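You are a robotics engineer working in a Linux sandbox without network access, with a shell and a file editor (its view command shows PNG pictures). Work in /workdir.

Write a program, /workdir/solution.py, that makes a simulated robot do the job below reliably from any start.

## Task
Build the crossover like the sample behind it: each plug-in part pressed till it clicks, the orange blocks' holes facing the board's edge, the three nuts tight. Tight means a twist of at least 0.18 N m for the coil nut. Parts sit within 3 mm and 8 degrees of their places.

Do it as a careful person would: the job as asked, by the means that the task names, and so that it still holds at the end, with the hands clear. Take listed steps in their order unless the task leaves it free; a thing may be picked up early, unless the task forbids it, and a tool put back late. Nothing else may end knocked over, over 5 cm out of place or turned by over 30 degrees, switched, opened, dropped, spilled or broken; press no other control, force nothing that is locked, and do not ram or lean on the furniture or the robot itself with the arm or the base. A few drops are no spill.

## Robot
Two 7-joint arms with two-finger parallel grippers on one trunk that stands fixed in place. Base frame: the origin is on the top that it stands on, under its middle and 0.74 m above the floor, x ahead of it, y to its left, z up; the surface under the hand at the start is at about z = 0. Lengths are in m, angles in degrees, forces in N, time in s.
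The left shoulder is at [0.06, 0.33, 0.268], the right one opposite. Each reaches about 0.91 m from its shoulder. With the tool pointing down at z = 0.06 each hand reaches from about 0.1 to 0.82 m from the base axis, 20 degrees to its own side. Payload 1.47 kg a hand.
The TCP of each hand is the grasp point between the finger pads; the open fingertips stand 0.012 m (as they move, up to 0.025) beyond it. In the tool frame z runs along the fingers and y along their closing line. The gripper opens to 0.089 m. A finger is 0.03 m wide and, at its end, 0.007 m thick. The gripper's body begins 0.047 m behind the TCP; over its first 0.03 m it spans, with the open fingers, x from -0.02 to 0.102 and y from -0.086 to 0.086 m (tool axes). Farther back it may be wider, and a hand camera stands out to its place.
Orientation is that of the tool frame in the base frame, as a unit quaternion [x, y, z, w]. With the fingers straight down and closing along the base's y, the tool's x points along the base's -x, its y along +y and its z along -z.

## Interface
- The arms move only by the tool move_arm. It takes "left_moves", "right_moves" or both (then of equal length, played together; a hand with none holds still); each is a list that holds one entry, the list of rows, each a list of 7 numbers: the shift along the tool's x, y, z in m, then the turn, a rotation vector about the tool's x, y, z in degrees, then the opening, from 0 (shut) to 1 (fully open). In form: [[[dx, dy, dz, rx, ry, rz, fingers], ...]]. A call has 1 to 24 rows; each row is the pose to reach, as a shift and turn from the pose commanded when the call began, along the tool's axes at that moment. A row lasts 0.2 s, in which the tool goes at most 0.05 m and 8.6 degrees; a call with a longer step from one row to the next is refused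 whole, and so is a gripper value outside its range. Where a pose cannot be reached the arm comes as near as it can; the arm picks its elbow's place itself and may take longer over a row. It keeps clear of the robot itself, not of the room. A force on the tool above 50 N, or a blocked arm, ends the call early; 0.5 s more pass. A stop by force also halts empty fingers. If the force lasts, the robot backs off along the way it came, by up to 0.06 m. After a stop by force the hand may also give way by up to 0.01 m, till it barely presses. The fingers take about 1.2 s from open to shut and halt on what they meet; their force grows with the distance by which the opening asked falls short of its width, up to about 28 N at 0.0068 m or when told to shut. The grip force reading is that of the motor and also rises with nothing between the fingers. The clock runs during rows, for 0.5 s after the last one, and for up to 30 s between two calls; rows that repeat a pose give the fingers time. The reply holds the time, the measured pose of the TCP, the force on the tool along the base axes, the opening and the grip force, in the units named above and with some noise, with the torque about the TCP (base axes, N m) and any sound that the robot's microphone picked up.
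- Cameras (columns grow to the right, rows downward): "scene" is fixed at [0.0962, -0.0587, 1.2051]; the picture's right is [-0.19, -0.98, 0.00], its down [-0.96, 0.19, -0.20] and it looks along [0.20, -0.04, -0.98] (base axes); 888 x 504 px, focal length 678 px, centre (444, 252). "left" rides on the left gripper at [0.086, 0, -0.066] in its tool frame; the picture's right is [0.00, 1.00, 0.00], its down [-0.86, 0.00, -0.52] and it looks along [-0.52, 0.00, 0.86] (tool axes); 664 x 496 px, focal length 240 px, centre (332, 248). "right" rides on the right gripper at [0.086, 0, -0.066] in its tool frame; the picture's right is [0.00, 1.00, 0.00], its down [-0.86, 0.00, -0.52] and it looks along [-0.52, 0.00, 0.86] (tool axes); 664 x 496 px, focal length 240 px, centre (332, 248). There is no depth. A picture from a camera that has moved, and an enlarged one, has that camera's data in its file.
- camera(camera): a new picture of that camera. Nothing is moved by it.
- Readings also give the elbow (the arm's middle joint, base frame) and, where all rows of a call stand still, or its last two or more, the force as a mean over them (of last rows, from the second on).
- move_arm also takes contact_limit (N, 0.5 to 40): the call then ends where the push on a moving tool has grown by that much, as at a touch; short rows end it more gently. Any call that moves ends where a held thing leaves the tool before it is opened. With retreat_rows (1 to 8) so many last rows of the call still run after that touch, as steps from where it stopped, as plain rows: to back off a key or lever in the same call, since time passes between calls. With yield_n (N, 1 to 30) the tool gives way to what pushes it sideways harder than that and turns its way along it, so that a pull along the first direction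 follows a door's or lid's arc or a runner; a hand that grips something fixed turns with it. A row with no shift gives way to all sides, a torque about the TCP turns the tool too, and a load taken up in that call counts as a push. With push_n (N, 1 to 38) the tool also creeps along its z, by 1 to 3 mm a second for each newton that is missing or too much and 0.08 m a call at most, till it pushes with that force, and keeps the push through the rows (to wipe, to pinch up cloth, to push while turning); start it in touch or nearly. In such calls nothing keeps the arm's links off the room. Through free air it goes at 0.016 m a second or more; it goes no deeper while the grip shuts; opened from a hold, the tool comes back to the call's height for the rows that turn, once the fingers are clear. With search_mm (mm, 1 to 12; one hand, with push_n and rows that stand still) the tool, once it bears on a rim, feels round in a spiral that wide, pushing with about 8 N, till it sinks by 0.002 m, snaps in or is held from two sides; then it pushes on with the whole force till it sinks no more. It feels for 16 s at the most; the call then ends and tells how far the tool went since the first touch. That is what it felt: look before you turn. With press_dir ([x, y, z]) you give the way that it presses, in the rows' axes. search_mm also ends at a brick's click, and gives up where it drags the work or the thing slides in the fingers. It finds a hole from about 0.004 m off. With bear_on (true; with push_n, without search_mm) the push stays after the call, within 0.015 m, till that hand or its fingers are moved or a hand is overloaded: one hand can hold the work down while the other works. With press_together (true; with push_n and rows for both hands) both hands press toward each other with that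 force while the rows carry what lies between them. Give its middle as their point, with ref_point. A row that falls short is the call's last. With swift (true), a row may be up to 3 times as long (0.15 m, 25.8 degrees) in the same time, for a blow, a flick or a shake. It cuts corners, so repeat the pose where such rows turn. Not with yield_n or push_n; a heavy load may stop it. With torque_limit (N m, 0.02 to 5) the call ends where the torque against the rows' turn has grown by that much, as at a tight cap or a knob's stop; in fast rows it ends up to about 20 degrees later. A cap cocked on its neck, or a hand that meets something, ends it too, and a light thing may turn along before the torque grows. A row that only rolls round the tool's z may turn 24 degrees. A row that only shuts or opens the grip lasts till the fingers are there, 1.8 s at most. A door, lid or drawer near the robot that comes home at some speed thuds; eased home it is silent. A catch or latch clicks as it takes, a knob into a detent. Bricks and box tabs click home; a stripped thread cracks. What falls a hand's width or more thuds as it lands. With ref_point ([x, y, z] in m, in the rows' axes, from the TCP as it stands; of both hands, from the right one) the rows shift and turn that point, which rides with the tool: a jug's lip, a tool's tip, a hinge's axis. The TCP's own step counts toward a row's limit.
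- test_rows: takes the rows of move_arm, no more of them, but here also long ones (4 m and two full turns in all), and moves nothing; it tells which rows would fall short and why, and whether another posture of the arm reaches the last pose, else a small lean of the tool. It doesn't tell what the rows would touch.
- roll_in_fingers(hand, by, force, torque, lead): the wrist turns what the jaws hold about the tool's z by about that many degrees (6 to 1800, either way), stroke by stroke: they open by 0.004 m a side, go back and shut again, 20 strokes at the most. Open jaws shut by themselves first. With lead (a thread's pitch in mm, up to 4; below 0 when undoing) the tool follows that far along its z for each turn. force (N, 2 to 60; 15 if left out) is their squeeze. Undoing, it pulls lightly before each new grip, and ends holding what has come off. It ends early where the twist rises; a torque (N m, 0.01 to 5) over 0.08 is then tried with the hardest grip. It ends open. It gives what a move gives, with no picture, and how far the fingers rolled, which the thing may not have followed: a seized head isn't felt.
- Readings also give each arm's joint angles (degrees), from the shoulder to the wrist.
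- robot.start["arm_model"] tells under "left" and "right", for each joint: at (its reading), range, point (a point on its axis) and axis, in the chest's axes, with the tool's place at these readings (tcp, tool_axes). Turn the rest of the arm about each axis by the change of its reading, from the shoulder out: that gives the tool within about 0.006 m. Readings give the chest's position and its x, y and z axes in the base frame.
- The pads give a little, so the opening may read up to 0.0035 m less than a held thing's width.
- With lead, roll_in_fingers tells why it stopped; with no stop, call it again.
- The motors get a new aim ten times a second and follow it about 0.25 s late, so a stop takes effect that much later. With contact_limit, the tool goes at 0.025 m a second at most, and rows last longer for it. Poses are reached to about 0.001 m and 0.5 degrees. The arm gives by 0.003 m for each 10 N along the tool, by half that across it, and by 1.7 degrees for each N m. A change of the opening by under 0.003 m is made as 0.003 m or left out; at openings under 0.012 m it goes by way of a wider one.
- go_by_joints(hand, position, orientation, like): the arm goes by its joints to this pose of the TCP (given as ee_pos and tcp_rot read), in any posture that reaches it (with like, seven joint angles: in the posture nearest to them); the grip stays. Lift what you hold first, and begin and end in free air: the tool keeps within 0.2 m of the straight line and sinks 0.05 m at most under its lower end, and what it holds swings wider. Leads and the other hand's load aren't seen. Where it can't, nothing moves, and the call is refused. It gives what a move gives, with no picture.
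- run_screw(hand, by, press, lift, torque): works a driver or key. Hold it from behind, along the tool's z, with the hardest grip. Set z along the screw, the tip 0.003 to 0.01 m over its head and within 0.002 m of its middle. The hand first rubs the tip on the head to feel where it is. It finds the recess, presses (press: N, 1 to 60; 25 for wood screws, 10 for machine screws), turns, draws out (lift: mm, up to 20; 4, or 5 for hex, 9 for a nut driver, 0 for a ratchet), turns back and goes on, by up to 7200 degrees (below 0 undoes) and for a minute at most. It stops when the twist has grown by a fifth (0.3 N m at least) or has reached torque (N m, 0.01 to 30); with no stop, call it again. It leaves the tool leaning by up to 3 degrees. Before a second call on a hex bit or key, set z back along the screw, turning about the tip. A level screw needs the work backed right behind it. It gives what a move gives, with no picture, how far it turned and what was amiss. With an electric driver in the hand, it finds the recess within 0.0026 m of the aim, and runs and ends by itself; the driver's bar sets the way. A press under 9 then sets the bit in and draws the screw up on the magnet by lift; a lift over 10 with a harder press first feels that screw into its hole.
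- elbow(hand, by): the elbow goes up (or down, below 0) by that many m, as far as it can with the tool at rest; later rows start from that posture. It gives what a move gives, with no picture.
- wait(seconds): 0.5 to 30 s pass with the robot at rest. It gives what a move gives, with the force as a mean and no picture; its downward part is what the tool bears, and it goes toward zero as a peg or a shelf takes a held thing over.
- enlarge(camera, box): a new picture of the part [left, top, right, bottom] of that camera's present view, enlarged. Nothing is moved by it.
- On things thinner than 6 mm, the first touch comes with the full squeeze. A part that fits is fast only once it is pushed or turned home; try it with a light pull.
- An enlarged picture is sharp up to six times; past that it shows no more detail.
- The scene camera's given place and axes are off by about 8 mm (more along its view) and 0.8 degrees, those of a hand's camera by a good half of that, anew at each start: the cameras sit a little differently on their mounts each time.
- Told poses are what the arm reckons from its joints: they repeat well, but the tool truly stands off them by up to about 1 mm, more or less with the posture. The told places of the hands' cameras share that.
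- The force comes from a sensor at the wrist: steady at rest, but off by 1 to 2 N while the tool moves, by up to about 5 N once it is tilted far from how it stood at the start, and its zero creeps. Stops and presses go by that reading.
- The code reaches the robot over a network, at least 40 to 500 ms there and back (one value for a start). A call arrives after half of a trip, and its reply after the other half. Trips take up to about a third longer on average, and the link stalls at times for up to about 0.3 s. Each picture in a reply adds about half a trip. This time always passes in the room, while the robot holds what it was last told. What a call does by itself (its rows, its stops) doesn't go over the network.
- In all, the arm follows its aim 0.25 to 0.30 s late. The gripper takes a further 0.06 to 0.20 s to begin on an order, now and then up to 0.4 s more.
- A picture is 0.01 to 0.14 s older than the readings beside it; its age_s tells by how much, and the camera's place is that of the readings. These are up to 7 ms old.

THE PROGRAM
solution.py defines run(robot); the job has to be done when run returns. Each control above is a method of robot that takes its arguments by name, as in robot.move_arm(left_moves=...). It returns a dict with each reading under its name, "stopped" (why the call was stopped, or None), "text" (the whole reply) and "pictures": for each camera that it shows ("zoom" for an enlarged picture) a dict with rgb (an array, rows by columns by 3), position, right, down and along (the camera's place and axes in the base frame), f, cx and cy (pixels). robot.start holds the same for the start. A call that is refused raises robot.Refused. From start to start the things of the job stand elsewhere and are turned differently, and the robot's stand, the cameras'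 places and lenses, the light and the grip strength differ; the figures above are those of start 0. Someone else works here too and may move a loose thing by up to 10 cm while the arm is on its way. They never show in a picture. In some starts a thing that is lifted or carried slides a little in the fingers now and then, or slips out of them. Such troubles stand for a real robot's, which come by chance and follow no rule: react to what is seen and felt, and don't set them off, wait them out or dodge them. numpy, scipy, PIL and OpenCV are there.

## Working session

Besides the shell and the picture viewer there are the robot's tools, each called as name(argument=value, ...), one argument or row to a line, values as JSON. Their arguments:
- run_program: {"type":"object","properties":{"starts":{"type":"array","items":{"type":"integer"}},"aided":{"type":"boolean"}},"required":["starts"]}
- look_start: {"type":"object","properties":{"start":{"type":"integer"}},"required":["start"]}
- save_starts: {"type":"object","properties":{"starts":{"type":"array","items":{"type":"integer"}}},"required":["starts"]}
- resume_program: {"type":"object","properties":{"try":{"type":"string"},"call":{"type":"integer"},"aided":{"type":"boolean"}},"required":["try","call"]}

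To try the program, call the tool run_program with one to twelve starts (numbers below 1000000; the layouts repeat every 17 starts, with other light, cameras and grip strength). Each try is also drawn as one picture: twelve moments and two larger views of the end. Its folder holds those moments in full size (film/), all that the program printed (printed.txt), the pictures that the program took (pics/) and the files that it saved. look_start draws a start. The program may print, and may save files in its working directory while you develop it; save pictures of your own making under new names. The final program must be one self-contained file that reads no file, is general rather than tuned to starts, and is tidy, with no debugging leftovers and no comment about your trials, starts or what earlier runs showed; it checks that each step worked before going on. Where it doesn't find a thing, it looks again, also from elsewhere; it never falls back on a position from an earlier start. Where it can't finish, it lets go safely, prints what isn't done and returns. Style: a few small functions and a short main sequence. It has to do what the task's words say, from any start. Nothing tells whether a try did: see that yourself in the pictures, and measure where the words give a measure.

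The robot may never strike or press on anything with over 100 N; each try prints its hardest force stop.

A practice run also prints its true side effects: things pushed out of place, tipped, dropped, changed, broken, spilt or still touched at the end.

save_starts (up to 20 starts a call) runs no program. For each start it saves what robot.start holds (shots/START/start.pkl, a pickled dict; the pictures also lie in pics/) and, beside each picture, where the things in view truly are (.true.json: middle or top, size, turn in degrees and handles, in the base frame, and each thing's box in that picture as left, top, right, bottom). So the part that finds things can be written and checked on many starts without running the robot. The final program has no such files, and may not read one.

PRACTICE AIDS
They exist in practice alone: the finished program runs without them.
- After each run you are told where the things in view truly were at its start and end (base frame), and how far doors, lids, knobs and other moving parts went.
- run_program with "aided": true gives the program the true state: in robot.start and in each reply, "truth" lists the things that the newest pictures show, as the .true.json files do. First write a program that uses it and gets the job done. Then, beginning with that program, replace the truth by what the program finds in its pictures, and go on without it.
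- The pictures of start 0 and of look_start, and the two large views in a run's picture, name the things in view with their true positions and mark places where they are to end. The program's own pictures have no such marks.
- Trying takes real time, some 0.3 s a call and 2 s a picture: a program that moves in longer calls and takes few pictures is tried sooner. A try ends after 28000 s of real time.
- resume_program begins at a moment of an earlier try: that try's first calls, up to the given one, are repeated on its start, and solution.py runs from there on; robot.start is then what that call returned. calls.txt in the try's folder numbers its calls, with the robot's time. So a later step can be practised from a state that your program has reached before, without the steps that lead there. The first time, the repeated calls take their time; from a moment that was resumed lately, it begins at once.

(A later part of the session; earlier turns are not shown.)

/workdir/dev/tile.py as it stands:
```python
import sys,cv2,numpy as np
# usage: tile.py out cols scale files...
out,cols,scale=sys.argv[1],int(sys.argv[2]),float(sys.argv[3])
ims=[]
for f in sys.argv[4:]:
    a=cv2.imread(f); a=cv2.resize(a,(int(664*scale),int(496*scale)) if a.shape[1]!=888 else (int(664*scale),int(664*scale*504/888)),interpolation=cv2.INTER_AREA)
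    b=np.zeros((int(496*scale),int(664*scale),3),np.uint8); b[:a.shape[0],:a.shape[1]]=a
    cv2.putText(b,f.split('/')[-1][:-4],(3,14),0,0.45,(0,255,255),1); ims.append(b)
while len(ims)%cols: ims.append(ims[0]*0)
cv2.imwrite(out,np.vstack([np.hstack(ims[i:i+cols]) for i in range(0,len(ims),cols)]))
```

run_program(
  starts=[12,29,46,63,14,31,48,65],
  aided=true,
)

```text
start 12: the program ran to its end; ended at 315 s after 169 calls; force stops 0; side effects: none; picture: runs/031_start12/film.png
truly, at the start (base frame, m): crossover board middle [0.264, 0.021, 0.026], turned -86.0 degrees; large coil middle [0.188, 0.406, 0.016], turned -76.0 degrees; medium coil middle [0.615, 0.226, 0.014], turned -176.0 degrees; small coil middle [0.369, 0.271, 0.011], turned 74.0 degrees; coil nut middle [0.306, 0.298, 0.009], turned -125.0 degrees; coil nut middle [0.465, 0.226, 0.009], turned -75.0 degrees; coil nut middle [0.426, 0.39, 0.009], turned -34.0 degrees; round capacitor middle [0.193, -0.211, 0.013], turned 44.0 degrees; round capacitor middle [0.279, -0.449, 0.013], turned -53.0 degrees; film capacitor middle [0.416, -0.174, 0.009], turned -159.0 degrees; film capacitor middle [0.062, -0.248, 0.007], turned -31.0 degrees; power resistor middle [0.377, -0.339, 0.006], turned -139.0 degrees; power resistor middle [0.22, 0.221, 0.006], turned 149.0 degrees; terminal block middle [0.342, -0.169, 0.008], turned 119.0 degrees; terminal block middle [0.32, -0.223, 0.011], turned -120.0 degrees; terminal block middle [0.269, -0.337, 0.008], turned -50.0 degrees
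truly, at the end (base frame, m): crossover board middle [0.264, 0.021, 0.026], turned -86.0 degrees; large coil middle [0.188, 0.406, 0.016], turned -76.0 degrees; medium coil middle [0.615, 0.226, 0.014], turned -176.0 degrees; small coil middle [0.369, 0.271, 0.011], turned 74.0 degrees; coil nut middle [0.306, 0.298, 0.009], turned -125.0 degrees; coil nut middle [0.465, 0.226, 0.009], turned -75.0 degrees; coil nut middle [0.426, 0.39, 0.009], turned -34.0 degrees; round capacitor middle [0.193, -0.211, 0.013], turned 44.0 degrees; round capacitor middle [0.279, -0.449, 0.013], turned -53.0 degrees; film capacitor middle [0.416, -0.174, 0.009], turned -159.0 degrees; film capacitor middle [0.112, -0.279, 0.007], turned -61.0 degrees; power resistor middle [0.377, -0.339, 0.006], turned -139.0 degrees; power resistor middle [0.22, 0.221, 0.006], turned 149.0 degrees; terminal block middle [0.342, -0.169, 0.008], turned 119.0 degrees; terminal block middle [0.32, -0.223, 0.011], turned -120.0 degrees; terminal block middle [0.269, -0.337, 0.008], turned -50.0 degrees
Not done: the red film capacitor

start 29: the program ran to its end; ended at 358 s after 175 calls; force stops 0; side effects: none; picture: runs/031_start29/film.png
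truly, at the start (base frame, m): crossover board middle [0.264, 0.021, 0.026], turned -86.0 degrees; large coil middle [0.188, 0.406, 0.016], turned -76.0 degrees; medium coil middle [0.615, 0.226, 0.014], turned -176.0 degrees; small coil middle [0.369, 0.271, 0.011], turned 74.0 degrees; coil nut middle [0.306, 0.298, 0.009], turned -125.0 degrees; coil nut middle [0.465, 0.226, 0.009], turned -75.0 degrees; coil nut middle [0.426, 0.39, 0.009], turned -34.0 degrees; round capacitor middle [0.193, -0.211, 0.013], turned 44.0 degrees; round capacitor middle [0.279, -0.449, 0.013], turned -53.0 degrees; film capacitor middle [0.416, -0.174, 0.009], turned -159.0 degrees; film capacitor middle [0.062, -0.248, 0.007], turned -31.0 degrees; power resistor middle [0.377, -0.339, 0.006], turned -139.0 degrees; power resistor middle [0.22, 0.221, 0.006], turned 149.0 degrees; terminal block middle [0.342, -0.169, 0.008], turned 119.0 degrees; terminal block middle [0.32, -0.223, 0.011], turned -120.0 degrees; terminal block middle [0.269, -0.337, 0.008], turned -50.0 degrees
truly, at the end (base frame, m): crossover board middle [0.264, 0.021, 0.026], turned -86.0 degrees; large coil middle [0.188, 0.406, 0.016], turned -76.0 degrees; medium coil middle [0.615, 0.226, 0.014], turned -176.0 degrees; small coil middle [0.369, 0.271, 0.011], turned 74.0 degrees; coil nut middle [0.306, 0.298, 0.009], turned -125.0 degrees; coil nut middle [0.465, 0.226, 0.009], turned -75.0 degrees; coil nut middle [0.426, 0.39, 0.009], turned -34.0 degrees; round capacitor middle [0.184, -0.193, 0.012], turned 104.0 degrees; round capacitor middle [0.279, -0.449, 0.013], turned -53.0 degrees; film capacitor middle [0.416, -0.174, 0.009], turned -159.0 degrees; film capacitor middle [0.119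, -0.269, 0.007], turned -6.0 degrees; power resistor middle [0.377, -0.339, 0.006], turned -139.0 degrees; power resistor middle [0.22, 0.221, 0.006], turned 149.0 degrees; terminal block middle [0.342, -0.169, 0.008], turned 119.0 degrees; terminal block middle [0.32, -0.223, 0.011], turned -120.0 degrees; terminal block middle [0.269, -0.337, 0.008], turned -50.0 degrees
Not done: the red film capacitor

start 46: the program ran to its end; ended at 321 s after 164 calls; force stops 0; side effects: none; picture: runs/031_start46/film.png
truly, at the start (base frame, m): crossover board middle [0.264, 0.021, 0.026], turned -86.0 degrees; large coil middle [0.188, 0.406, 0.016], turned -76.0 degrees; medium coil middle [0.615, 0.226, 0.014], turned -176.0 degrees; small coil middle [0.369, 0.271, 0.011], turned 74.0 degrees; coil nut middle [0.306, 0.298, 0.009], turned -125.0 degrees; coil nut middle [0.465, 0.226, 0.009], turned -75.0 degrees; coil nut middle [0.426, 0.39, 0.009], turned -34.0 degrees; round capacitor middle [0.193, -0.211, 0.013], turned 44.0 degrees; round capacitor middle [0.279, -0.449, 0.013], turned -53.0 degrees; film capacitor middle [0.416, -0.174, 0.009], turned -159.0 degrees; film capacitor middle [0.062, -0.248, 0.007], turned -31.0 degrees; power resistor middle [0.377, -0.339, 0.006], turned -139.0 degrees; power resistor middle [0.22, 0.221, 0.006], turned 149.0 degrees; terminal block middle [0.342, -0.169, 0.008], turned 119.0 degrees; terminal block middle [0.32, -0.223, 0.011], turned -120.0 degrees; terminal block middle [0.269, -0.337, 0.008], turned -50.0 degrees
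truly, at the end (base frame, m): crossover board middle [0.264, 0.021, 0.026], turned -86.0 degrees; large coil middle [0.188, 0.406, 0.016], turned -76.0 degrees; medium coil middle [0.615, 0.226, 0.014], turned -176.0 degrees; small coil middle [0.369, 0.271, 0.011], turned 74.0 degrees; coil nut middle [0.306, 0.298, 0.009], turned -125.0 degrees; coil nut middle [0.465, 0.226, 0.009], turned -75.0 degrees; coil nut middle [0.426, 0.39, 0.009], turned -34.0 degrees; round capacitor middle [0.187, -0.196, 0.012], turned 100.0 degrees; round capacitor middle [0.279, -0.449, 0.013], turned -53.0 degrees; film capacitor middle [0.416, -0.174, 0.009], turned -159.0 degrees; film capacitor middle [0.127, -0.274, 0.007], turned -22.0 degrees; power resistor middle [0.377, -0.339, 0.006], turned -139.0 degrees; power resistor middle [0.22, 0.221, 0.006], turned 149.0 degrees; terminal block middle [0.342, -0.169, 0.008], turned 119.0 degrees; terminal block middle [0.32, -0.223, 0.011], turned -120.0 degrees; terminal block middle [0.269, -0.337, 0.008], turned -50.0 degrees
Not done: the red film capacitor

start 63: the program ran to its end; ended at 300 s after 210 calls; force stops 0; side effects: none; picture: runs/031_start63/film.png
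truly, at the start (base frame, m): crossover board middle [0.264, 0.021, 0.026], turned -86.0 degrees; large coil middle [0.188, 0.406, 0.016], turned -76.0 degrees; medium coil middle [0.615, 0.226, 0.014], turned -176.0 degrees; small coil middle [0.368, 0.272, 0.011], turned 74.0 degrees; coil nut middle [0.305, 0.298, 0.009], turned -125.0 degrees; coil nut middle [0.465, 0.226, 0.009], turned -75.0 degrees; coil nut middle [0.426, 0.39, 0.009], turned -34.0 degrees; round capacitor middle [0.193, -0.211, 0.013], turned 44.0 degrees; round capacitor middle [0.279, -0.449, 0.013], turned -53.0 degrees; film capacitor middle [0.416, -0.174, 0.009], turned -159.0 degrees; film capacitor middle [0.062, -0.248, 0.007], turned -31.0 degrees; power resistor middle [0.377, -0.339, 0.006], turned -139.0 degrees; power resistor middle [0.22, 0.221, 0.006], turned 149.0 degrees; terminal block middle [0.342, -0.169, 0.008], turned 119.0 degrees; terminal block middle [0.32, -0.222, 0.011], turned -120.0 degrees; terminal block middle [0.269, -0.337, 0.008], turned -50.0 degrees
truly, at the end (base frame, m): crossover board middle [0.264, 0.021, 0.026], turned -86.0 degrees; large coil middle [0.188, 0.406, 0.016], turned -76.0 degrees; medium coil middle [0.615, 0.226, 0.014], turned -176.0 degrees; small coil middle [0.368, 0.272, 0.011], turned 74.0 degrees; coil nut middle [0.305, 0.298, 0.009], turned -125.0 degrees; coil nut middle [0.465, 0.226, 0.009], turned -75.0 degrees; coil nut middle [0.426, 0.39, 0.009], turned -34.0 degrees; round capacitor middle [0.193, -0.211, 0.013], turned 44.0 degrees; round capacitor middle [0.279, -0.449, 0.013], turned -53.0 degrees; film capacitor middle [0.416, -0.174, 0.009], turned -159.0 degrees; film capacitor middle [0.132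, -0.267, 0.007], turned -15.0 degrees; power resistor middle [0.377, -0.339, 0.006], turned -139.0 degrees; power resistor middle [0.22, 0.221, 0.006], turned 149.0 degrees; terminal block middle [0.342, -0.169, 0.008], turned 119.0 degrees; terminal block middle [0.32, -0.222, 0.011], turned -120.0 degrees; terminal block middle [0.269, -0.337, 0.008], turned -50.0 degrees
Not done: the red film capacitor

start 14: the program ran to its end; ended at 288 s after 169 calls; force stops 0; side effects: none; picture: runs/031_start14/film.png
truly, at the start (base frame, m): crossover board middle [0.247, -0.051, 0.026], turned -89.0 degrees; large coil middle [0.395, 0.363, 0.016], turned -160.0 degrees; medium coil middle [0.157, 0.161, 0.014], turned 45.0 degrees; small coil middle [0.411, 0.053, 0.011], turned 54.0 degrees; coil nut middle [0.378, 0.134, 0.009], turned -158.0 degrees; coil nut middle [0.36, 0.215, 0.009], turned -70.0 degrees; coil nut middle [0.444, 0.167, 0.009], turned -83.0 degrees; round capacitor middle [0.403, -0.109, 0.013], turned -16.0 degrees; round capacitor middle [0.196, -0.34, 0.013], turned 102.0 degrees; film capacitor middle [0.302, -0.519, 0.009], turned -30.0 degrees; film capacitor middle [0.324, -0.434, 0.007], turned 32.0 degrees; power resistor middle [0.077, -0.259, 0.006], turned 7.0 degrees; power resistor middle [0.068, -0.08, 0.006], turned -140.0 degrees; terminal block middle [0.107, -0.143, 0.008], turned 148.0 degrees; terminal block middle [0.242, -0.343, 0.011], turned -94.0 degrees; terminal block middle [0.322, -0.297, 0.011], turned -33.0 degrees
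truly, at the end (base frame, m): crossover board middle [0.247, -0.051, 0.026], turned -89.0 degrees; large coil middle [0.395, 0.363, 0.016], turned -160.0 degrees; medium coil middle [0.157, 0.161, 0.014], turned 45.0 degrees; small coil middle [0.411, 0.053, 0.011], turned 54.0 degrees; coil nut middle [0.378, 0.134, 0.009], turned -158.0 degrees; coil nut middle [0.36, 0.215, 0.009], turned -70.0 degrees; coil nut middle [0.444, 0.167, 0.009], turned -83.0 degrees; round capacitor middle [0.403, -0.109, 0.013], turned -16.0 degrees; round capacitor middle [0.196, -0.34, 0.013], turned 102.0 degrees; film capacitor middle [0.302, -0.519, 0.009], turned -30.0 degrees; film capacitor middle [0.324, -0.434, 0.007], turned 32.0 degrees; power resistor middle [0.259, -0.162, 0.019], turned -90.0 degrees; power resistor middle [0.068, -0.08, 0.006], turned -140.0 degrees; terminal block middle [0.107, -0.143, 0.008], turned 148.0 degrees; terminal block middle [0.242, -0.343, 0.011], turned -94.0 degrees; terminal block middle [0.322, -0.297, 0.011], turned -33.0 degrees

start 31: the program ran to its end; ended at 644 s after 413 calls; force stops 0; side effects: none; picture: runs/031_start31/film.png
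truly, at the start (base frame, m): crossover board middle [0.247, -0.051, 0.026], turned -89.0 degrees; large coil middle [0.395, 0.362, 0.016], turned -160.0 degrees; medium coil middle [0.157, 0.161, 0.014], turned 45.0 degrees; small coil middle [0.411, 0.053, 0.011], turned 54.0 degrees; coil nut middle [0.378, 0.134, 0.009], turned -158.0 degrees; coil nut middle [0.36, 0.215, 0.009], turned -70.0 degrees; coil nut middle [0.444, 0.167, 0.009], turned -83.0 degrees; round capacitor middle [0.403, -0.109, 0.013], turned -16.0 degrees; round capacitor middle [0.196, -0.34, 0.013], turned 102.0 degrees; film capacitor middle [0.302, -0.519, 0.009], turned -30.0 degrees; film capacitor middle [0.324, -0.434, 0.007], turned 32.0 degrees; power resistor middle [0.068, -0.08, 0.006], turned -140.0 degrees; terminal block middle [0.107, -0.143, 0.008], turned 148.0 degrees; terminal block middle [0.242, -0.343, 0.011], turned -94.0 degrees; terminal block middle [0.322, -0.297, 0.011], turned -33.0 degrees; level link middle [0.078, -0.421, 0.007], turned -40.0 degrees
truly, at the end (base frame, m): crossover board middle [0.247, -0.051, 0.026], turned -89.0 degrees; large coil middle [0.395, 0.362, 0.016], turned -160.0 degrees; medium coil middle [0.157, 0.161, 0.014], turned 45.0 degrees; small coil middle [0.411, 0.053, 0.011], turned 54.0 degrees; coil nut middle [0.378, 0.134, 0.009], turned -158.0 degrees; coil nut middle [0.36, 0.215, 0.009], turned -70.0 degrees; coil nut middle [0.444, 0.167, 0.009], turned -83.0 degrees; round capacitor middle [0.403, -0.109, 0.013], turned -16.0 degrees; round capacitor middle [0.196, -0.34, 0.013], turned 102.0 degrees; film capacitor middle [0.302, -0.519, 0.009], turned -30.0 degrees; film capacitor middle [0.324, -0.434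, 0.007], turned 32.0 degrees; power resistor middle [0.111, -0.28, 0.006], turned 5.0 degrees; power resistor middle [0.068, -0.08, 0.006], turned -140.0 degrees; terminal block middle [0.107, -0.143, 0.008], turned 148.0 degrees; terminal block middle [0.242, -0.343, 0.011], turned -94.0 degrees; terminal block middle [0.322, -0.297, 0.011], turned -33.0 degrees
Not done: the power resistor

start 48: the program ran to its end; ended at 763 s after 417 calls; force stops 0; side effects: none; picture: runs/031_start48/film.png
truly, at the start (base frame, m): crossover board middle [0.247, -0.051, 0.026], turned -89.0 degrees; large coil middle [0.395, 0.363, 0.016], turned -160.0 degrees; medium coil middle [0.157, 0.161, 0.014], turned 45.0 degrees; small coil middle [0.411, 0.053, 0.011], turned 54.0 degrees; coil nut middle [0.378, 0.134, 0.009], turned -158.0 degrees; coil nut middle [0.36, 0.215, 0.009], turned -70.0 degrees; coil nut middle [0.444, 0.167, 0.009], turned -83.0 degrees; round capacitor middle [0.403, -0.109, 0.013], turned -16.0 degrees; round capacitor middle [0.196, -0.34, 0.013], turned 102.0 degrees; film capacitor middle [0.302, -0.519, 0.009], turned -30.0 degrees; film capacitor middle [0.324, -0.434, 0.007], turned 32.0 degrees; power resistor middle [0.068, -0.08, 0.006], turned -140.0 degrees; terminal block middle [0.107, -0.143, 0.008], turned 148.0 degrees; terminal block middle [0.242, -0.343, 0.011], turned -94.0 degrees; terminal block middle [0.322, -0.297, 0.011], turned -33.0 degrees; level link middle [0.078, -0.421, 0.007], turned -40.0 degrees
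truly, at the end (base frame, m): crossover board middle [0.247, -0.051, 0.026], turned -89.0 degrees; large coil middle [0.395, 0.363, 0.016], turned -160.0 degrees; medium coil middle [0.157, 0.161, 0.014], turned 45.0 degrees; small coil middle [0.411, 0.053, 0.011], turned 54.0 degrees; coil nut middle [0.378, 0.134, 0.009], turned -158.0 degrees; coil nut middle [0.36, 0.215, 0.009], turned -70.0 degrees; coil nut middle [0.444, 0.167, 0.009], turned -83.0 degrees; round capacitor middle [0.403, -0.109, 0.013], turned -16.0 degrees; round capacitor middle [0.196, -0.34, 0.013], turned 102.0 degrees; film capacitor middle [0.302, -0.519, 0.009], turned -30.0 degrees; film capacitor middle [0.324, -0.434, 0.007], turned 32.0 degrees; power resistor middle [0.068, -0.234, 0.006], turned 45.0 degrees; power resistor middle [0.068, -0.08, 0.006], turned -140.0 degrees; terminal block middle [0.107, -0.143, 0.008], turned 148.0 degrees; terminal block middle [0.242, -0.343, 0.011], turned -94.0 degrees; terminal block middle [0.322, -0.297, 0.011], turned -33.0 degrees
Not done: the power resistor

start 65: the program ran to its end; ended at 781 s after 502 calls; force stops 0; side effects: none; picture: runs/031_start65/film.png
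truly, at the start (base frame, m): crossover board middle [0.247, -0.051, 0.026], turned -89.0 degrees; large coil middle [0.395, 0.363, 0.016], turned -160.0 degrees; medium coil middle [0.157, 0.161, 0.014], turned 45.0 degrees; small coil middle [0.411, 0.053, 0.011], turned 54.0 degrees; coil nut middle [0.378, 0.134, 0.009], turned -158.0 degrees; coil nut middle [0.36, 0.215, 0.009], turned -70.0 degrees; coil nut middle [0.444, 0.167, 0.009], turned -83.0 degrees; round capacitor middle [0.403, -0.109, 0.013], turned -16.0 degrees; round capacitor middle [0.196, -0.34, 0.013], turned 102.0 degrees; film capacitor middle [0.302, -0.519, 0.009], turned -30.0 degrees; film capacitor middle [0.324, -0.434, 0.007], turned 32.0 degrees; power resistor middle [0.077, -0.259, 0.006], turned 7.0 degrees; power resistor middle [0.068, -0.08, 0.006], turned -140.0 degrees; terminal block middle [0.107, -0.143, 0.008], turned 148.0 degrees; terminal block middle [0.242, -0.343, 0.011], turned -94.0 degrees; terminal block middle [0.322, -0.297, 0.011], turned -33.0 degrees
truly, at the end (base frame, m): crossover board middle [0.247, -0.051, 0.026], turned -89.0 degrees; large coil middle [0.395, 0.363, 0.016], turned -160.0 degrees; medium coil middle [0.157, 0.161, 0.014], turned 45.0 degrees; small coil middle [0.411, 0.053, 0.011], turned 54.0 degrees; coil nut middle [0.378, 0.134, 0.009], turned -158.0 degrees; coil nut middle [0.36, 0.215, 0.009], turned -70.0 degrees; coil nut middle [0.444, 0.167, 0.009], turned -83.0 degrees; round capacitor middle [0.403, -0.109, 0.013], turned -16.0 degrees; round capacitor middle [0.196, -0.34, 0.013], turned 102.0 degrees; film capacitor middle [0.302, -0.519, 0.009], turned -30.0 degrees; film capacitor middle [0.324, -0.434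, 0.007], turned 32.0 degrees; power resistor middle [0.114, -0.283, 0.006], turned 10.0 degrees; power resistor middle [0.068, -0.08, 0.006], turned -140.0 degrees; terminal block middle [0.107, -0.143, 0.008], turned 148.0 degrees; terminal block middle [0.242, -0.343, 0.011], turned -94.0 degrees; terminal block middle [0.322, -0.297, 0.011], turned -33.0 degrees
Not done: the power resistor
```

```bash
cd /workdir; for s in 12 63; do echo == $s; sed -n '/survey/,$p' runs/031_start$s/log.txt | cut -c1-230 | head -45; done
```

```text
== 12
[77 138s 117r] survey 17 coi(307,292) coi(429,392) coi(461,223) coi(800,-477) lar(188,407) lev(360,-217) med(614,229) pow(218,216) pow(377,-342) red(62,-248) rou(196,-207) rou(279,-450) sma(368,273) ter(269,-338) ter(316,-219) ter
[77 138s 117r] == fill red film capacitor [ 45. -12.] try 0
[82 146s 125r]   likely [10.3  8.3  5.7  5.7]
[82 146s 125r] inspected [  61.8 -248.2    7. ] x-30.7 top[-0.5 -0.9 -0. ] flips 1 [('film capa', array([ 0.2,  0.2, -0. ]), -31.0, 90)]
[82 146s 125r] plan none 0.1s
[82 146s 125r] TROUBLE found no way to bring the red film capacitor to its place
[82 146s 125r] == fill red film capacitor [ 45. -12.] try 1
[88 156s 134r]   likely [10.7  8.7  5.3]
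[88 156s 134r] inspected [  61.8 -248.6    7. ] x-30.6 top[-0.5 -0.9 -0. ] flips 1 [('film capa', array([ 0.2,  0.6, -0. ]), -31.0, 90)]
[88 156s 134r] plan none 0.1s
[93 176s 147r]   PUSHED [ 115.8 -263.1    7. ] []
[93 176s 147r] TROUBLE found no way to bring the red film capacitor to its place
[93 176s 147r] == fill red film capacitor [ 45. -12.] try 2
[101 188s 157r]   likely [10.3  8.3]
[101 188s 157r] inspected [ 111.7 -278.5    7. ] x-60.5 top[-0.9 -0.5 -0. ] flips 1 [('film capa', array([ 0.3, -0.5, -0. ]), -61.0, 90)]
[101 188s 157r] plan none 0.1s
[101 188s 157r] TROUBLE found no way to bring the red film capacitor to its place
[101 188s 157r] == fill red film capacitor [ 45. -12.] try 3
[106 195s 167r]   likely [9.8 7.8]
[106 195s 167r] inspected [ 111.3 -278.8    7. ] x-60.2 top[-0.9 -0.5 -0. ] flips 1 [('film capa', array([ 0.7, -0.2, -0. ]), -61.0, 90)]
[106 195s 167r] plan none 0.1s
[111 207s 174r]    . move_arm right 5 [ 155.7 -291.9   40.2] F [-0.1, -0.5, 0.5] w0.0 j7 88 ["right hand out of reach, approached as far as the arm can: row 8 (row 8: the arm would meet the robot's body; short by 0.003 m and 0.0 d
[112 209s 175r]    . move_arm right 10 [ 156.2 -291.6   40.3] F [-0.3, -0.6, 0.4] w0.0 j7 88 ["right hand out of reach, approached as far as the arm can: row 1 (row 1: the arm would meet the robot's body; short by 0.004 m and 0.0 
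[113 212s 176r]   PUSHED [  83.3 -230.3    7. ] []
[113 212s 176r] TROUBLE found no way to bring the red film capacitor to its place
[113 212s 176r] == fill red film capacitor [ 45. -12.] try 4
[116 219s 181r] TROUBLE the red film capacitor is no longer there
[116 219s 181r] == fill red film capacitor [ 45. -12.] try 5
[123 231s 191r]   likely [9.9 7.9]
[123 231s 192r] inspected [ 111.7 -278.9    7. ] x-60.2 top[-0.9 -0.5 -0. ] flips 1 [('film capa', array([ 0.3, -0.1, -0. ]), -61.0, 90)]
[123 231s 192r] plan none 0.1s
[123 231s 192r] TROUBLE found no way to bring the red film capacitor to its place
[123 231s 192r] == fill red film capacitor [ 45. -12.] try 6
[128 238s 198r]   likely [9.8 7.9]
[128 238s 198r] inspected [ 111.4 -278.4    7. ] x-60.2 top[-0.9 -0.5 -0. ] flips 1 [('film capa', array([ 0.6, -0.6, -0. ]), -61.0, 90)]
[128 238s 198r] plan none 0.0s
[133 249s 203r]    . move_arm right 5 [ 156.4 -291.    40.8] F [-0.3, -0.5, 0.4] w0.0 j7 88 ["right hand out of reach, approached as far as the arm can: row 9 (row 9: the arm would meet the robot's body; short by 0.011 m and 0.0 d
[134 250s 204r]    . move_arm right 10 [ 155.3 -289.9   39.9] F [-0.3, -0.5, 0.2] w0.0 j7 88 ["right hand out of reach, approached as far as the arm can: row 1 (row 1: the arm would meet the robot's body; short by 0.003 m and 0.0 
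[135 253s 205r]   PUSHED [  83.4 -229.9    7. ] []
[135 253s 205r] TROUBLE found no way to bring the red film capacitor to its place
[135 253s 205r] == fill red film capacitor [ 45. -12.] try 7
[138 260s 210r] TROUBLE the red film capacitor is no longer there
[138 260s 210r] == fill red film capacitor [ 45. -12.] try 8
[145 271s 218r]   likely [9.9 7.9]
[145 271s 218r] inspected [ 111.4 -278.7    7. ] x-60.2 top[-0.9 -0.5 -0. ] flips 1 [('film capa', array([ 0.6, -0.3, -0. ]), -61.0, 90)]
== 63
[72 135s 124r] survey 16 coi(309,294) coi(465,221) lar(188,407) lev(364,-220) med(616,225) pow(219,230) pow(375,-341) red(61,-249) rou(194,-211) rou(278,-451) sma(372,268) sma(426,391) ter(269,-338) ter(318,-221) ter(343,-179) yel
[72 135s 124r] == fill red film capacitor [ 45. -12.] try 0
[77 142s 134r]   likely [10.6  8.6  7.2  5.1]
[77 142s 134r] inspected [  61.6 -249.3    7. ] x-31.0 top[-0.5 -0.9 -0. ] flips 1 [('film capa', array([ 0.4,  1.3, -0. ]), -31.0, 90)]
[77 142s 134r] plan none 0.1s
[77 142s 134r] TROUBLE found no way to bring the red film capacitor to its place
[77 142s 134r] == fill red film capacitor [ 45. -12.] try 1
[82 149s 142r]   likely [10.6  8.6  5.3]
[82 149s 142r] inspected [  61.6 -249.1    7. ] x-31.0 top[-0.5 -0.9 -0. ] flips 1 [('film capa', array([ 0.4,  1.1, -0. ]), -31.0, 90)]
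[82 149s 142r] plan none 0.1s
[88 168s 155r]   PUSHED [ 115.7 -263.6    7. ] []
[88 168s 155r] TROUBLE found no way to bring the red film capacitor to its place
[88 168s 155r] == fill red film capacitor [ 45. -12.] try 2
[96 181s 166r]   likely [10.5  8.5  5.1]
[96 181s 166r] inspected [ 130.1 -267.4    7. ] x-15.5 top[-0.3 -1.  -0. ] flips 1 [('film capa', array([ 1.9,  0.4, -0. ]), -15.0, 90)]
[96 181s 169r] plan 1.3s right SHIFT tilt 60 w 25/33 to [ 260. -180.] q [ 94.  64. -87. 151.  43. 115. 141.] [ -25.   53.   66.  114.  -23.  105. -144.]
[105 198s 177r] REFUSED go_by_joints it found no way there; nothing moved {'position': [0.15, -0.27, 0.09], 'like': [93.78, 64.14, -86.94, 151.04, 42.75, 114.51, 141.0]}
[106 199s 178r] REFUSED go_by_joints it found no way there; nothing moved {'position': [0.15, -0.27, 0.09], 'like': [93.78, 64.14, -86.94, 151.04, 42.75, 114.51, 141.0]}
[107 200s 178r] REFUSED go_by_joints it found no way there; nothing moved {'position': [0.15, -0.27, 0.09], 'like': [93.78, 64.14, -86.94, 151.04, 42.75, 114.51, 141.0]}
[109 202s 179r] REFUSED go_by_joints it found no way there; nothing moved {'position': [0.15, -0.27, 0.09], 'like': [93.78, 64.14, -86.94, 151.04, 42.75, 114.51, 141.0]}
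[111 204s 180r] REFUSED go_by_joints it found no way there; nothing moved {'position': [0.15, -0.27, 0.09], 'like': [93.78, 64.14, -86.94, 151.04, 42.75, 114.51, 141.0]}
[111 204s 180r] TROUBLE the arm refused every way
[112 205s 181r] == fill red film capacitor [ 45. -12.] try 3
[127 223s 192r]   likely [9.8 7.8 6.  6. ]
[127 223s 192r] inspected [ 131.7 -268.3    7. ] x-15.5 top[-0.3 -1.  -0. ] flips 1 [('film capa', array([ 0.3,  1.3, -0. ]), -15.0, 90)]
[127 223s 192r] plan 0.8s right SHIFT tilt 60 w 25/33 to [ 480. -260.] q [  86.  -21.  -90.  157.   -1.   81. -156.] [ 103.   32.  -98.  166.  138.   62. -138.]
[129 227s 194r] REFUSED go_by_joints it found no way there; nothing moved {'position': [0.15, -0.27, 0.09], 'like': [85.83, -21.12, -89.96, 156.66, -1.24, 81.5, -156.0]}
[130 228s 195r] REFUSED go_by_joints it found no way there; nothing moved {'position': [0.15, -0.27, 0.09], 'like': [85.83, -21.12, -89.96, 156.66, -1.24, 81.5, -156.0]}
[131 229s 195r] REFUSED go_by_joints it found no way there; nothing moved {'position': [0.15, -0.27, 0.09], 'like': [85.83, -21.12, -89.96, 156.66, -1.24, 81.5, -156.0]}
[132 230s 196r] REFUSED go_by_joints it found no way there; nothing moved {'position': [0.15, -0.27, 0.09], 'like': [85.83, -21.12, -89.96, 156.66, -1.24, 81.5, -156.0]}
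[134 232s 197r] REFUSED go_by_joints it found no way there; nothing moved {'position': [0.15, -0.27, 0.09], 'like': [85.83, -21.12, -89.96, 156.66, -1.24, 81.5, -156.0]}
[134 232s 197r] TROUBLE the arm refused every way
[134 232s 197r] == fill red film capacitor [ 45. -12.] try 4
[139 237s 204r]   likely [10.1  8.2  6.2  6.2]
[139 237s 204r] inspected [ 131.7 -268.     7. ] x-15.5 top[-0.3 -1.  -0. ] flips 1 [('film capa', array([ 0.3,  1. , -0. ]), -15.0, 90)]
[139 237s 207r] plan 1.6s right SHIFT tilt 60 w 25/41 to [ 260. -180.] q [  86.  -21.  -90.  157.   -1.   81. -156.] [ 97.   9. -21. 144. -35.  79. 159.]
[140 241s 208r] REFUSED go_by_joints it found no way there; nothing moved {'position': [0.15, -0.26, 0.09], 'like': [85.29, -28.45, -72.03, 158.83, -10.39, 80.49, -154.95]}
[141 242s 209r] REFUSED go_by_joints it found no way there; nothing moved {'position': [0.15, -0.26, 0.09], 'like': [85.29, -28.45, -72.03, 158.83, -10.39, 80.49, -154.95]}
[142 244s 210r] REFUSED go_by_joints it found no way there; nothing moved {'position': [0.15, -0.27, 0.09], 'like': [85.89, -21.09, -89.96, 156.66, -1.17, 81.47, -156.0]}
[143 245s 210r] REFUSED go_by_joints it found no way there; nothing moved {'position': [0.15, -0.27, 0.09], 'like': [85.89, -21.09, -89.96, 156.66, -1.17, 81.47, -156.0]}
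[144 246s 211r] REFUSED go_by_joints it found no way there; nothing moved {'position': [0.15, -0.27, 0.09], 'like': [85.89, -21.09, -89.96, 156.66, -1.17, 81.47, -156.0]}
[146 248s 212r] REFUSED go_by_joints it found no way there; nothing moved {'position': [0.15, -0.27, 0.09], 'like': [85.89, -21.09, -89.96, 156.66, -1.17, 81.47, -156.0]}
[146 248s 212r] TROUBLE the arm refused every way
[146 248s 212r] == fill red film capacitor [ 45. -12.] try 5
[152 253s 217r]   likely [10.   8.1  6.2  6.2]
```

```bash
cd /workdir; grep -n -A22 "^def drag" bak/src024/*.py bak/src027/*.py | cut -d- -f3- | cut -c1-170 | head -90; grep -l -i "drag" runs/02[4-8]*/log.txt runs/02[4-8]*/solution.py | head -20
```

```text
runs/025_start12/log.txt
runs/026_start44/log.txt
runs/026_start46/log.txt
runs/026_start48/log.txt
runs/025_start12/solution.py
runs/025_start14/solution.py
runs/026_start36/solution.py
runs/026_start37/solution.py
runs/026_start38/solution.py
runs/026_start39/solution.py
runs/026_start40/solution.py
runs/026_start41/solution.py
runs/026_start42/solution.py
runs/026_start43/solution.py
runs/026_start44/solution.py
runs/026_start45/solution.py
runs/026_start46/solution.py
runs/026_start48/solution.py
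```

```bash
cd /workdir; grep -A24 "^def drag" runs/026_start46/solution.py | cut -c1-170; for f in runs/025_start12 runs/026_start46 runs/026_start48; do echo == $f; grep -B6 -A5 -i drag $f/log.txt | cut -c1-250 | head -40; done
```

```text
def drags(cell, part):
    """(arm, joints above, tool, direction) for the ways to set the shut fingers' edge on a part and draw it clear."""
    top = part.pose[:3, 3] + [0, 0, part.kind.extent(part.pose[2, :3])]
    room = cell.distance(top * [1, 1, 0] + COMPASS_TURNS[:, None, :3, 0] * [[25], [50], [DRAG]]).sum(1)
    for outward, way in product((0, 3, 6, 9), COMPASS_TURNS[np.argsort(-room)[:7]]):
        for lean, side, arm in product((50, 35), (90, -90), cell.arms):
            tool = (shift(*top) @ way @ shift(x=outward) @ turn("y", lean) @ shift(x=-FINGER_THICKNESS)
                    @ pointing(side, 0) @ shift(z=-fingertips(0)))
            near = arm.posture_for(tool, 0, -1)
            far = near and arm.posture_for(shift(*DRAG * way[:3, 0]) @ tool, 0, 1.5, HOVER)
            if far and abs(far[1] - near[1]).max() < 50:
                yield arm, far[1], tool, way[:3, 0]


class Planner:
    """Searches for chains of transfers that bring a kind of part to a seat."""

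    def __init__(self, cell, seat):
        self.cell, self.seat, self.kind = cell, seat, seat.kind
        self.goal, self.known = cell.board @ seat.pose, {}

    def at_seat(self, arm, hold, width):
        """(strain, joints, the part's pose) for the easiest way to have a part, so held, in the seat; or None."""
        ways = []
        for target in self.goal @ self.kind.alike:
--
def drag_clear(cell, part):
    """Draws a part that cannot be gripped where it lies into the open."""
    for arm, joints, tool, direction in islice(drags(cell, part), 1):
        arm.other.park()
        arm.grip(0)
        arm.go(joints)
        arm.slide(shift(z=6) @ tool, 0, step=8, contact_limit=4)
        arm.slide(shift(z=-7) @ tool, 0, step=2, contact_limit=4)
        arm.slide(shift(*DRAG * direction - [0, 0, 1.5]) @ arm.tool, 0, step=4)
        lift(arm, 0)
        cell.doubts.append(part.pose[:2, 3] + DRAG / 2 * direction[:2])
        return cell.parts.remove(part)


def locate_seat(cell, arm, on_board, reaches):
    """The pose of a seat, from a picture of the board round it."""
    board = cell.fit_board(cell.picture(arm), reaches)
    if board is None:
        cell.board_lost = True
        raise Trouble("the board has moved")
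    return levelled(board @ on_board, (board @ on_board)[2, 3])


def enter(cell, transfer, held):
    """Lowers a held part into its socket or onto its stud till it bears; gives its pose in the tool and its seat's."""
== runs/025_start12
[102 181s 131r] == fill red film capacitor [ 45. -12.] try 2
[110 194s 141r]   likely [10.7  8.7  5. ]
[110 194s 141r] inspected [  61.6 -248.5    7. ] x-30.8 top[-0.5 -0.9 -0. ] flips 1 [('film capa', array([ 0.4,  0.5, -0. ]), -31.0, 90)]
[110 194s 141r] plan none 0.1s
[116 209s 152r] REFUSED go_by_joints it found no way there; nothing moved {'position': [0.07, -0.24, 0.1], 'like': [49.28, 22.93, 38.43, 124.58, 103.47, 15.87, -48.0]}
[119 216s 155r]    . move_arm left 4 [  67.7 -236.9   60.4] F [0.1, -0.4, -0.6] w0.0 j7 -61 ["left hand out of reach, approached as far as the arm can: row 2 (row 2: the arm would meet the robot's body; short by 0.02 m and 0.0 degrees)"]
[122 225s 161r]   DRAGGED [  61.6 -248.5    7. ] [array([  80.4, -216.1])]
[122 225s 161r] TROUBLE found no way to bring the red film capacitor to its place
[125 230s 165r] == fill red film capacitor [ 45. -12.] try 3
[132 243s 174r]   likely [10.3  8.3  6.   6. ]
[132 243s 174r] inspected [  82.2 -213.2    7. ] x-30.4 top[-0.5 -0.9 -0. ] flips 1 [('film capa', array([-0.2,  1.2, -0. ]), -30.0, 90)]
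[132 243s 175r] plan 0.8s right SHIFT tilt 30 w 27/43 to [440. -80.] q [-51.  65. 113. 166. -37.  89.  51.] [ 56.  19. -12. 116. -25.  63. -45.]
== runs/026_start46
[560 980s 797r]   FITTED round capacitor True
[560 980s 797r] == fill red film capacitor [ 45. -12.] try 1
[566 990s 804r]   likely [10.7  8.7  5.9  5.2]
[566 990s 804r] inspected [  61.3 -246.6    7. ] x-30.7 top[-0.5 -0.9 -0. ] flips 1 [('film capa', array([ 0.7, -1.4, -0. ]), -31.0, 90)]
[566 990s 804r] plan none 0.0s
[573 1009s 815r]    . move_arm left 4 [  68.9 -234.4   35.6] F [-0.6, -0.4, 0.3] w0.0 j7 -61 ['stopped in row 5 (left hand): touch']
[575 1015s 818r]   DRAGGED [  61.3 -246.6    7. ] [array([  80.1, -214.2])]
[575 1015s 818r] TROUBLE found no way to bring the red film capacitor to its place
[582 1028s 826r] == fill terminal block [-18. -70.] try 1
[590 1042s 837r]   likely [11.2  9.2  7.2  6.4]
[590 1042s 837r] inspected [ 337.2 -301.1    8. ] x-45.5 top[-0.7 -0.7  0. ] flips 1 [('terminal ', array([-0.2,  0.1,  0. ]), -46.0, 90)]
[590 1042s 837r] plan 0.5s left SHIFT tilt 0 w 24/40 to [ 340. -220.] q [-66.  54.  -1.  59.   1.  67.  69.] [-62.  36.  -1.  89.   1.  55.  27.]
--
[760 1339s 1070r]   FITTED large coil True
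[760 1339s 1070r] == fill red film capacitor [ 45. -12.] try 3
[765 1346s 1076r]   likely [10.7  8.7  6. ]
[765 1346s 1076r] inspected [  61.1 -247.4    7. ] x-30.8 top[-0.5 -0.9 -0. ] flips 1 [('film capa', array([ 0.9, -0.6, -0. ]), -31.0, 90)]
[765 1346s 1076r] plan none 0.0s
[772 1364s 1085r]    . move_arm left 4 [  68.5 -236.1   35.8] F [-0.5, -0.2, 0.6] w0.0 j7 -61 ['stopped in row 7 (left hand): touch']
[774 1370s 1088r]   DRAGGED [  61.1 -247.4    7. ] [array([  79.9, -215. ])]
[774 1370s 1088r] TROUBLE found no way to bring the red film capacitor to its place
[777 1376s 1092r] == fill red film capacitor [ 45. -12.] try 4
[808 1430s 1125r]   likely [10.8  8.8  5.4]
[808 1430s 1125r] inspected [  60.9 -246.9    7. ] x-31.1 top[-0.5 -0.9 -0. ] flips 1 [('film capa', array([ 0.1, -1.1, -0. ]), -31.0, 90)]
[808 1430s 1125r] plan none 0.0s
[808 1430s 1125r] TROUBLE found no way to bring the red film capacitor to its place
[808 1430s 1125r] == fill red film capacitor [ 45. -12.] try 5
[813 1436s 1131r]   likely [10.7  8.7  5.9]
[813 1436s 1131r] inspected [  60.7 -246.8    7. ] x-31.1 top[-0.5 -0.9 -0. ] flips 1 [('film capa', array([ 0.3, -1.2, -0. ]), -31.0, 90)]
[813 1436s 1131r] plan none 0.0s
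[820 1454s 1140r]    . move_arm left 4 [  68.4 -235.1   35.5] F [-0.2, -0.5, 1.1] w0.0 j7 -61 ['stopped in row 6 (left hand): touch']
[822 1461s 1144r]   DRAGGED [  60.7 -246.8    7. ] [array([  79.4, -214.3])]
[822 1461s 1144r] TROUBLE found no way to bring the red film capacitor to its place
[825 1467s 1147r] == fill coil nut [-102.   55.] try 0
[833 1479s 1156r]   likely [8.5 6.4]
[833 1479s 1156r] inspected [304.9 299.    8.5] x152.7 top[0. 0. 1.] flips 0 [('coil nut', array([ 1.1, -1. ,  0.5]), -125.0, 0)]
[833 1479s 1157r] plan 0.5s right FIT tilt 0 w 26/42 to [311.1 127.4] q [69. 49. -0. 66.  0. 65. 36.] [ 63.  16.  -2. 113.   1.  51.  27.]
--
[1015 2143s 1876r] TROUBLE found no way to bring the red film capacitor to its place
[1015 2143s 1876r] == fill red film capacitor [ 45. -12.] try 7
== runs/026_start48
[686 1270s 1008r] TROUBLE the level link does not go into its place
[690 1280s 1015r] == fill power resistor [112. -28.] try 2
[697 1291s 1022r]   likely [10.8  8.8  6.9  4.9]
[697 1291s 1022r] inspected [  77.2 -258.8    6. ] x6.9 top[ 0.1 -1.   0. ] flips 1 [('power res', array([-0.2, -0.2, -0. ]), 7.0, 90)]
[697 1291s 1022r] plan none 0.0s
[708 1316s 1037r]    . move_arm left 4 [  82.8 -239.4   31.3] F [0.5, 2.0, 0.4] w0.0 j7 -95 ['stopped in row 7 (left hand): touch']
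[710 1322s 1042r]   DRAGGED [  77.2 -258.8    6. ] [array([  86.9, -222.6])]
[710 1322s 1042r] TROUBLE found no way to bring the power resistor to its place
[713 1329s 1047r] == fill medium coil [-8. 55.] try 0
[721 1342s 1056r]   likely [8.6]
[721 1342s 1056r] inspected [158.1 161.6  13.5] x43.8 top[0. 0. 1.] flips 0 [('medium co', array([-1.1, -0.6,  0.5]), 45.0, 0)]
[721 1342s 1057r] plan 0.4s right FIT tilt 0 w 48/64 to [301.8 -41.6] q [ 75.  16.   4. 120.  -1.  44.  96.] [ 64.  -6. -14. 146.  -2.  39.  81.]
--
[849 1562s 1229r] TROUBLE found no way to bring the power resistor to its place
[849 1562s 1229r] == fill power resistor [112. -28.] try 4
[854 1568s 1234r]   likely [10.8  8.9]
[854 1568s 1234r] inspected [  78.1 -255.     6. ] x7.5 top[ 0.1 -1.   0. ] flips 1 [('power res', array([-0.1, -0. , -0. ]), 8.0, 90)]
[854 1568s 1234r] plan none 0.0s
[865 1592s 1244r]    . move_arm left 4 [  81.7 -241.3   32.1] F [0.8, 2.4, -0.2] w0.0 j7 -94 ['stopped in row 6 (left hand): touch']
[867 1598s 1247r]   DRAGGED [  78.1 -255.     6. ] [array([  87.8, -218.8])]
[867 1598s 1247r] TROUBLE found no way to bring the power resistor to its place
[870 1604s 1251r] == fill level link [ 42. -68.] try 4
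[875 1611s 1257r]   likely [9.4]
[875 1611s 1257r] inspected [ 360.1 -302.3   10.5] x-128.3 top[-0.6 -0.8  0. ] flips 1 []
[875 1611s 1258r] plan 1.1s left SHIFT tilt 0 w 13/29 to [ 360. -300.] q [-64.  58.  -2.  52.   2.  70.  63.] [-63.  57.  -2.  53.   2.  70.  18.]
--
[1128 2394s 1989r]   FITTED coil nut True
[1128 2394s 1989r] == fill power resistor [112. -28.] try 6
[1133 2401s 1995r]   likely [10.8  8.8]
[1133 2401s 1995r] inspected [  78.1 -254.9    6. ] x7.5 top[ 0.1 -1.  -0. ] flips 1 [('power res', array([-0.1, -1.1, -0. ]), 7.0, 90)]
[1133 2401s 1995r] plan none 0.0s
[1144 2425s 2006r]    . move_arm left 4 [  81.6 -241.4   31.9] F [0.5, 2.0, -0.1] w0.0 j7 -97 ['stopped in row 6 (left hand): touch']
[1146 2432s 2009r]   DRAGGED [  78.1 -254.9    6. ] [array([  87.8, -218.6])]
[1146 2432s 2009r] TROUBLE found no way to bring the power resistor to its place
[1149 2438s 2013r] == fill power resistor [112. -28.] try 7
[1178 2496s 2052r]   likely [10.7  8.6]
[1178 2496s 2052r] inspected [  79.3 -253.7    6. ] x7.8 top[ 0.1 -1.   0. ] flips 1 [('power res', array([-0.3, -0.3, -0. ]), 8.0, 90)]
[1178 2496s 2052r] plan none 0.0s
[1178 2496s 2052r] TROUBLE found no way to bring the power resistor to its place
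[1178 2496s 2052r] == fill power resistor [112. -28.] try 8
```

```bash
cd /workdir; for s in 14 31 48 65; do echo == $s; sed -n '/survey/,$p' runs/031_start$s/log.txt | grep -v "likely\|== fill\|survey\|plan none\|found no way to bring\|SWEEP" | cut -c1-200 | head -12; done; python -c "import mujoco" 
```

```text
== 14
[71 118s 107r] inspected [  76.7 -259.3    6. ] x6.6 top[ 0.1 -1.  -0. ] flips 1 [('power res', array([ 0.3,  0.3, -0. ]), 7.0, 90)]
[78 128s 116r] inspected [  77.5 -260.1    6. ] x6.9 top[ 0.1 -1.   0. ] flips 1 [('power res', array([-0.5,  1.1, -0. ]), 7.0, 90)]
[83 145s 125r]   PUSHED [ 131.6 -274.6    6. ] []
[86 149s 130r] TROUBLE the power resistor is no longer there
[93 161s 140r] inspected [  91.4 -183.2    6. ] x0.1 top[ 0. -1.  0.] flips 1 [('power res', array([ 0.6,  0.2, -0. ]), 0.0, 90)]
[93 161s 142r] plan 1.2s left SHIFT tilt 30 w 48/64 to [ 400. -260.] q [-22.  23. -56. 136.  79.   9. 123.] [ -55.   35.   -3.   99.  -36.   24. -117.]
[116 203s 170r] inspected [ 399.7 -261.9    6. ] x0.4 top[ 0. -1.  0.] flips 1 [('power res', array([ 0.3,  0.9, -0. ]), 1.0, 90)]
[116 203s 170r] plan 0.2s right FLIP tilt 60 w 48/64 to [ 400. -260.] q [ -35.   12.   12.  142.   55.   71. -153.] [ -8.  -6.   1. 150.  42.  48.  51.]
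[142 245s 200r] inspected [ 400.2 -260.6    9.5] x-179.9 top[0. 0. 1.] flips 0 [('power res', array([-0.2,  0.6,  0.5]), -180.0, 0)]
[142 245s 201r] plan 0.3s left FIT tilt 0 w 48/64 to [ 259.6 -163.6] q [-60.  51.   0.  63.  -0.  66.  30.] [-67.  20.  -1. 112.   0.  48. -69.]
[152 261s 209r]   held [ 0.7 -0.1 22.2] d [ 0.7 -0.1  0. ] yaw -0.0 score 0.78 w 48.0 [('power res', array([0.5, 1.2, 0.5]), -180.0, 0)]
[156 266s 214r]   seat [ 258.5 -163.4   19.1] x-89.4 top[0. 0. 1.] score 0.70
== 31
[72 126s 114r] inspected [  76.3 -259.2    6. ] x7.1 top[ 0.1 -1.   0. ] flips 1 [('power res', array([ 0.7,  0.2, -0. ]), 7.0, 90)]
[77 132s 123r] inspected [  76.4 -259.3    6. ] x7.2 top[ 0.1 -1.   0. ] flips 1 [('power res', array([ 0.6,  0.3, -0. ]), 7.0, 90)]
[82 150s 134r]   PUSHED [ 130.5 -273.8    6. ] []
[102 178s 160r] TROUBLE found no power resistor where one seemed to be
[145 249s 215r] TROUBLE found no power resistor where one seemed to be
[190 316s 265r] TROUBLE found no power resistor where one seemed to be
[197 326s 273r] TROUBLE found no power resistor where one seemed to be
[268 443s 356r] TROUBLE found no power resistor
[272 451s 361r]   FALLEN power resistor None []
[293 485s 384r] TROUBLE found no power resistor where one seemed to be
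[334 538s 422r] TROUBLE found no power resistor where one seemed to be
[366 584s 451r] TROUBLE found no power resistor where one seemed to be
== 48
[83 156s 126r] inspected [  77.1 -258.7    6. ] x7.0 top[ 0.1 -1.   0. ] flips 1 [('power res', array([-0.1, -0.3, -0. ]), 7.0, 90)]
[88 163s 133r] inspected [  77.5 -258.4    6. ] x7.0 top[ 0.1 -1.   0. ] flips 1 [('power res', array([-0.5, -0.6, -0. ]), 7.0, 90)]
[92 177s 141r]    . move_arm right 10 [  64.6 -236.2   25.8] F [-1.5, -1.6, 0.2] w0.0 j7 -89 ['stopped in row 7 (right hand): touch']
[93 179s 142r]    . move_arm right 10 [  97.1 -243.4   25.3] F [-1.4, -0.9, 0.1] w0.0 j7 -91 ['stopped in row 9 (right hand): touch']
[95 184s 145r]   PUSHED [ 131.6 -272.9    6. ] []
[100 191s 151r] inspected [ 116.  -282.2    6. ] x6.9 top[ 0.1 -1.   0. ] flips 1 [('power res', array([-1. ,  0.2, -0. ]), 7.0, 90)]
[113 215s 170r] TROUBLE found no power resistor where one seemed to be
[149 283s 216r] TROUBLE found no power resistor where one seemed to be
[190 355s 271r] TROUBLE found no power resistor where one seemed to be
[210 391s 295r] TROUBLE found no power resistor where one seemed to be
[260 484s 354r] TROUBLE found no power resistor where one seemed to be
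[330 608s 423r]    . go_by_joints right  [ 340.4 -673.5  151.2] F [-0.6, 0.1, 0.9] w0.0 j7 -142 ['DEVIATES [ -73.    2.   28.  129.  -17.   53. -140.] [ 29.   0. -29.  -0.   1.  -0.  -1.]']
== 65
[76 128s 118r] inspected [  78.5 -257.7    6. ] x7.1 top[ 0.1 -1.   0. ] flips 1 [('power res', array([-1.5, -1.3, -0. ]), 7.0, 90)]
[81 134s 126r] inspected [  78.2 -257.8    6. ] x7.2 top[ 0.1 -1.  -0. ] flips 1 [('power res', array([-1.2, -1.2, -0. ]), 7.0, 90)]
[86 151s 138r]   PUSHED [ 132.3 -272.3    6. ] []
[106 179s 163r] TROUBLE found no power resistor where one seemed to be
[153 254s 219r] TROUBLE found no power resistor where one seemed to be
[234 373s 312r] TROUBLE found no power resistor where one seemed to be
[243 383s 321r] TROUBLE the power resistor is no longer there
[258 412s 342r] TROUBLE found no power resistor where one seemed to be
[292 465s 380r] TROUBLE found no power resistor where one seemed to be
[350 551s 437r] TROUBLE found no power resistor where one seemed to be
[405 637s 500r] TROUBLE found no power resistor
[409 644s 507r]   FALLEN power resistor None []
```

```bash
cd /workdir; ls runs/031_start48/pics | sed -n '1,200p' | grep png | tr '\n' ' ' | cut -c1-900; echo; sed -n '84,102p' runs/031_start48/calls.txt | cut -c1-110
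```

```text
000_left.png 000_right.png 000_scene.png 007_left.png 011_left.png 015_left.png 019_left.png 023_left.png 033_left.png 036_left.png 040_left.png 044_left.png 047_left.png 051_left.png 055_left.png 059_left.png 063_left.png 069_right.png 073_right.png 077_right.png 081_right.png 085_right.png 088_right.png 092_right.png 095_right.png 099_right.png 103_right.png 105_zoom.png 108_right.png 111_zoom.png 123_right.png 125_zoom.png 131_left.png 133_zoom.png 138_left.png 140_zoom.png 143_left.png 148_right.png 151_right.png 155_right.png 158_right.png 162_right.png 164_zoom.png 167_right.png 169_zoom.png 173_right.png 175_zoom.png 178_right.png 181_zoom.png 184_right.png 187_right.png 190_right.png 197_right.png 200_right.png 204_right.png 207_right.png 210_right.png 214_right.png 216_zoom.png 224_left.png 226_zoom.png 229_left.png 234_right.png 238_right.png 240_zoom.png 245_left.png 248_zoom.

84 158.5 s go_by_joints
85 159.9 s wait
86 160.2 s camera
87 162.6 s wait
88 163.0 s enlarge
89 167.3 s move_arm
90 170.2 s go_by_joints
91 174.3 s move_arm
92 176.7 s move_arm
93 179.3 s move_arm
94 181.0 s move_arm
95 184.1 s move_arm
96 186.8 s go_by_joints
97 188.1 s wait
98 188.5 s camera
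99 190.8 s wait
100 191.2 s enlarge
101 196.8 s go_by_joints
102 199.1 s go_by_joints
```

```bash
cd /workdir; python dev/tile.py view/a.png 2 0.9 runs/031_start48/pics/{111_zoom,123_right,125_zoom,133_zoom}.png
```

```text
(no output)
```

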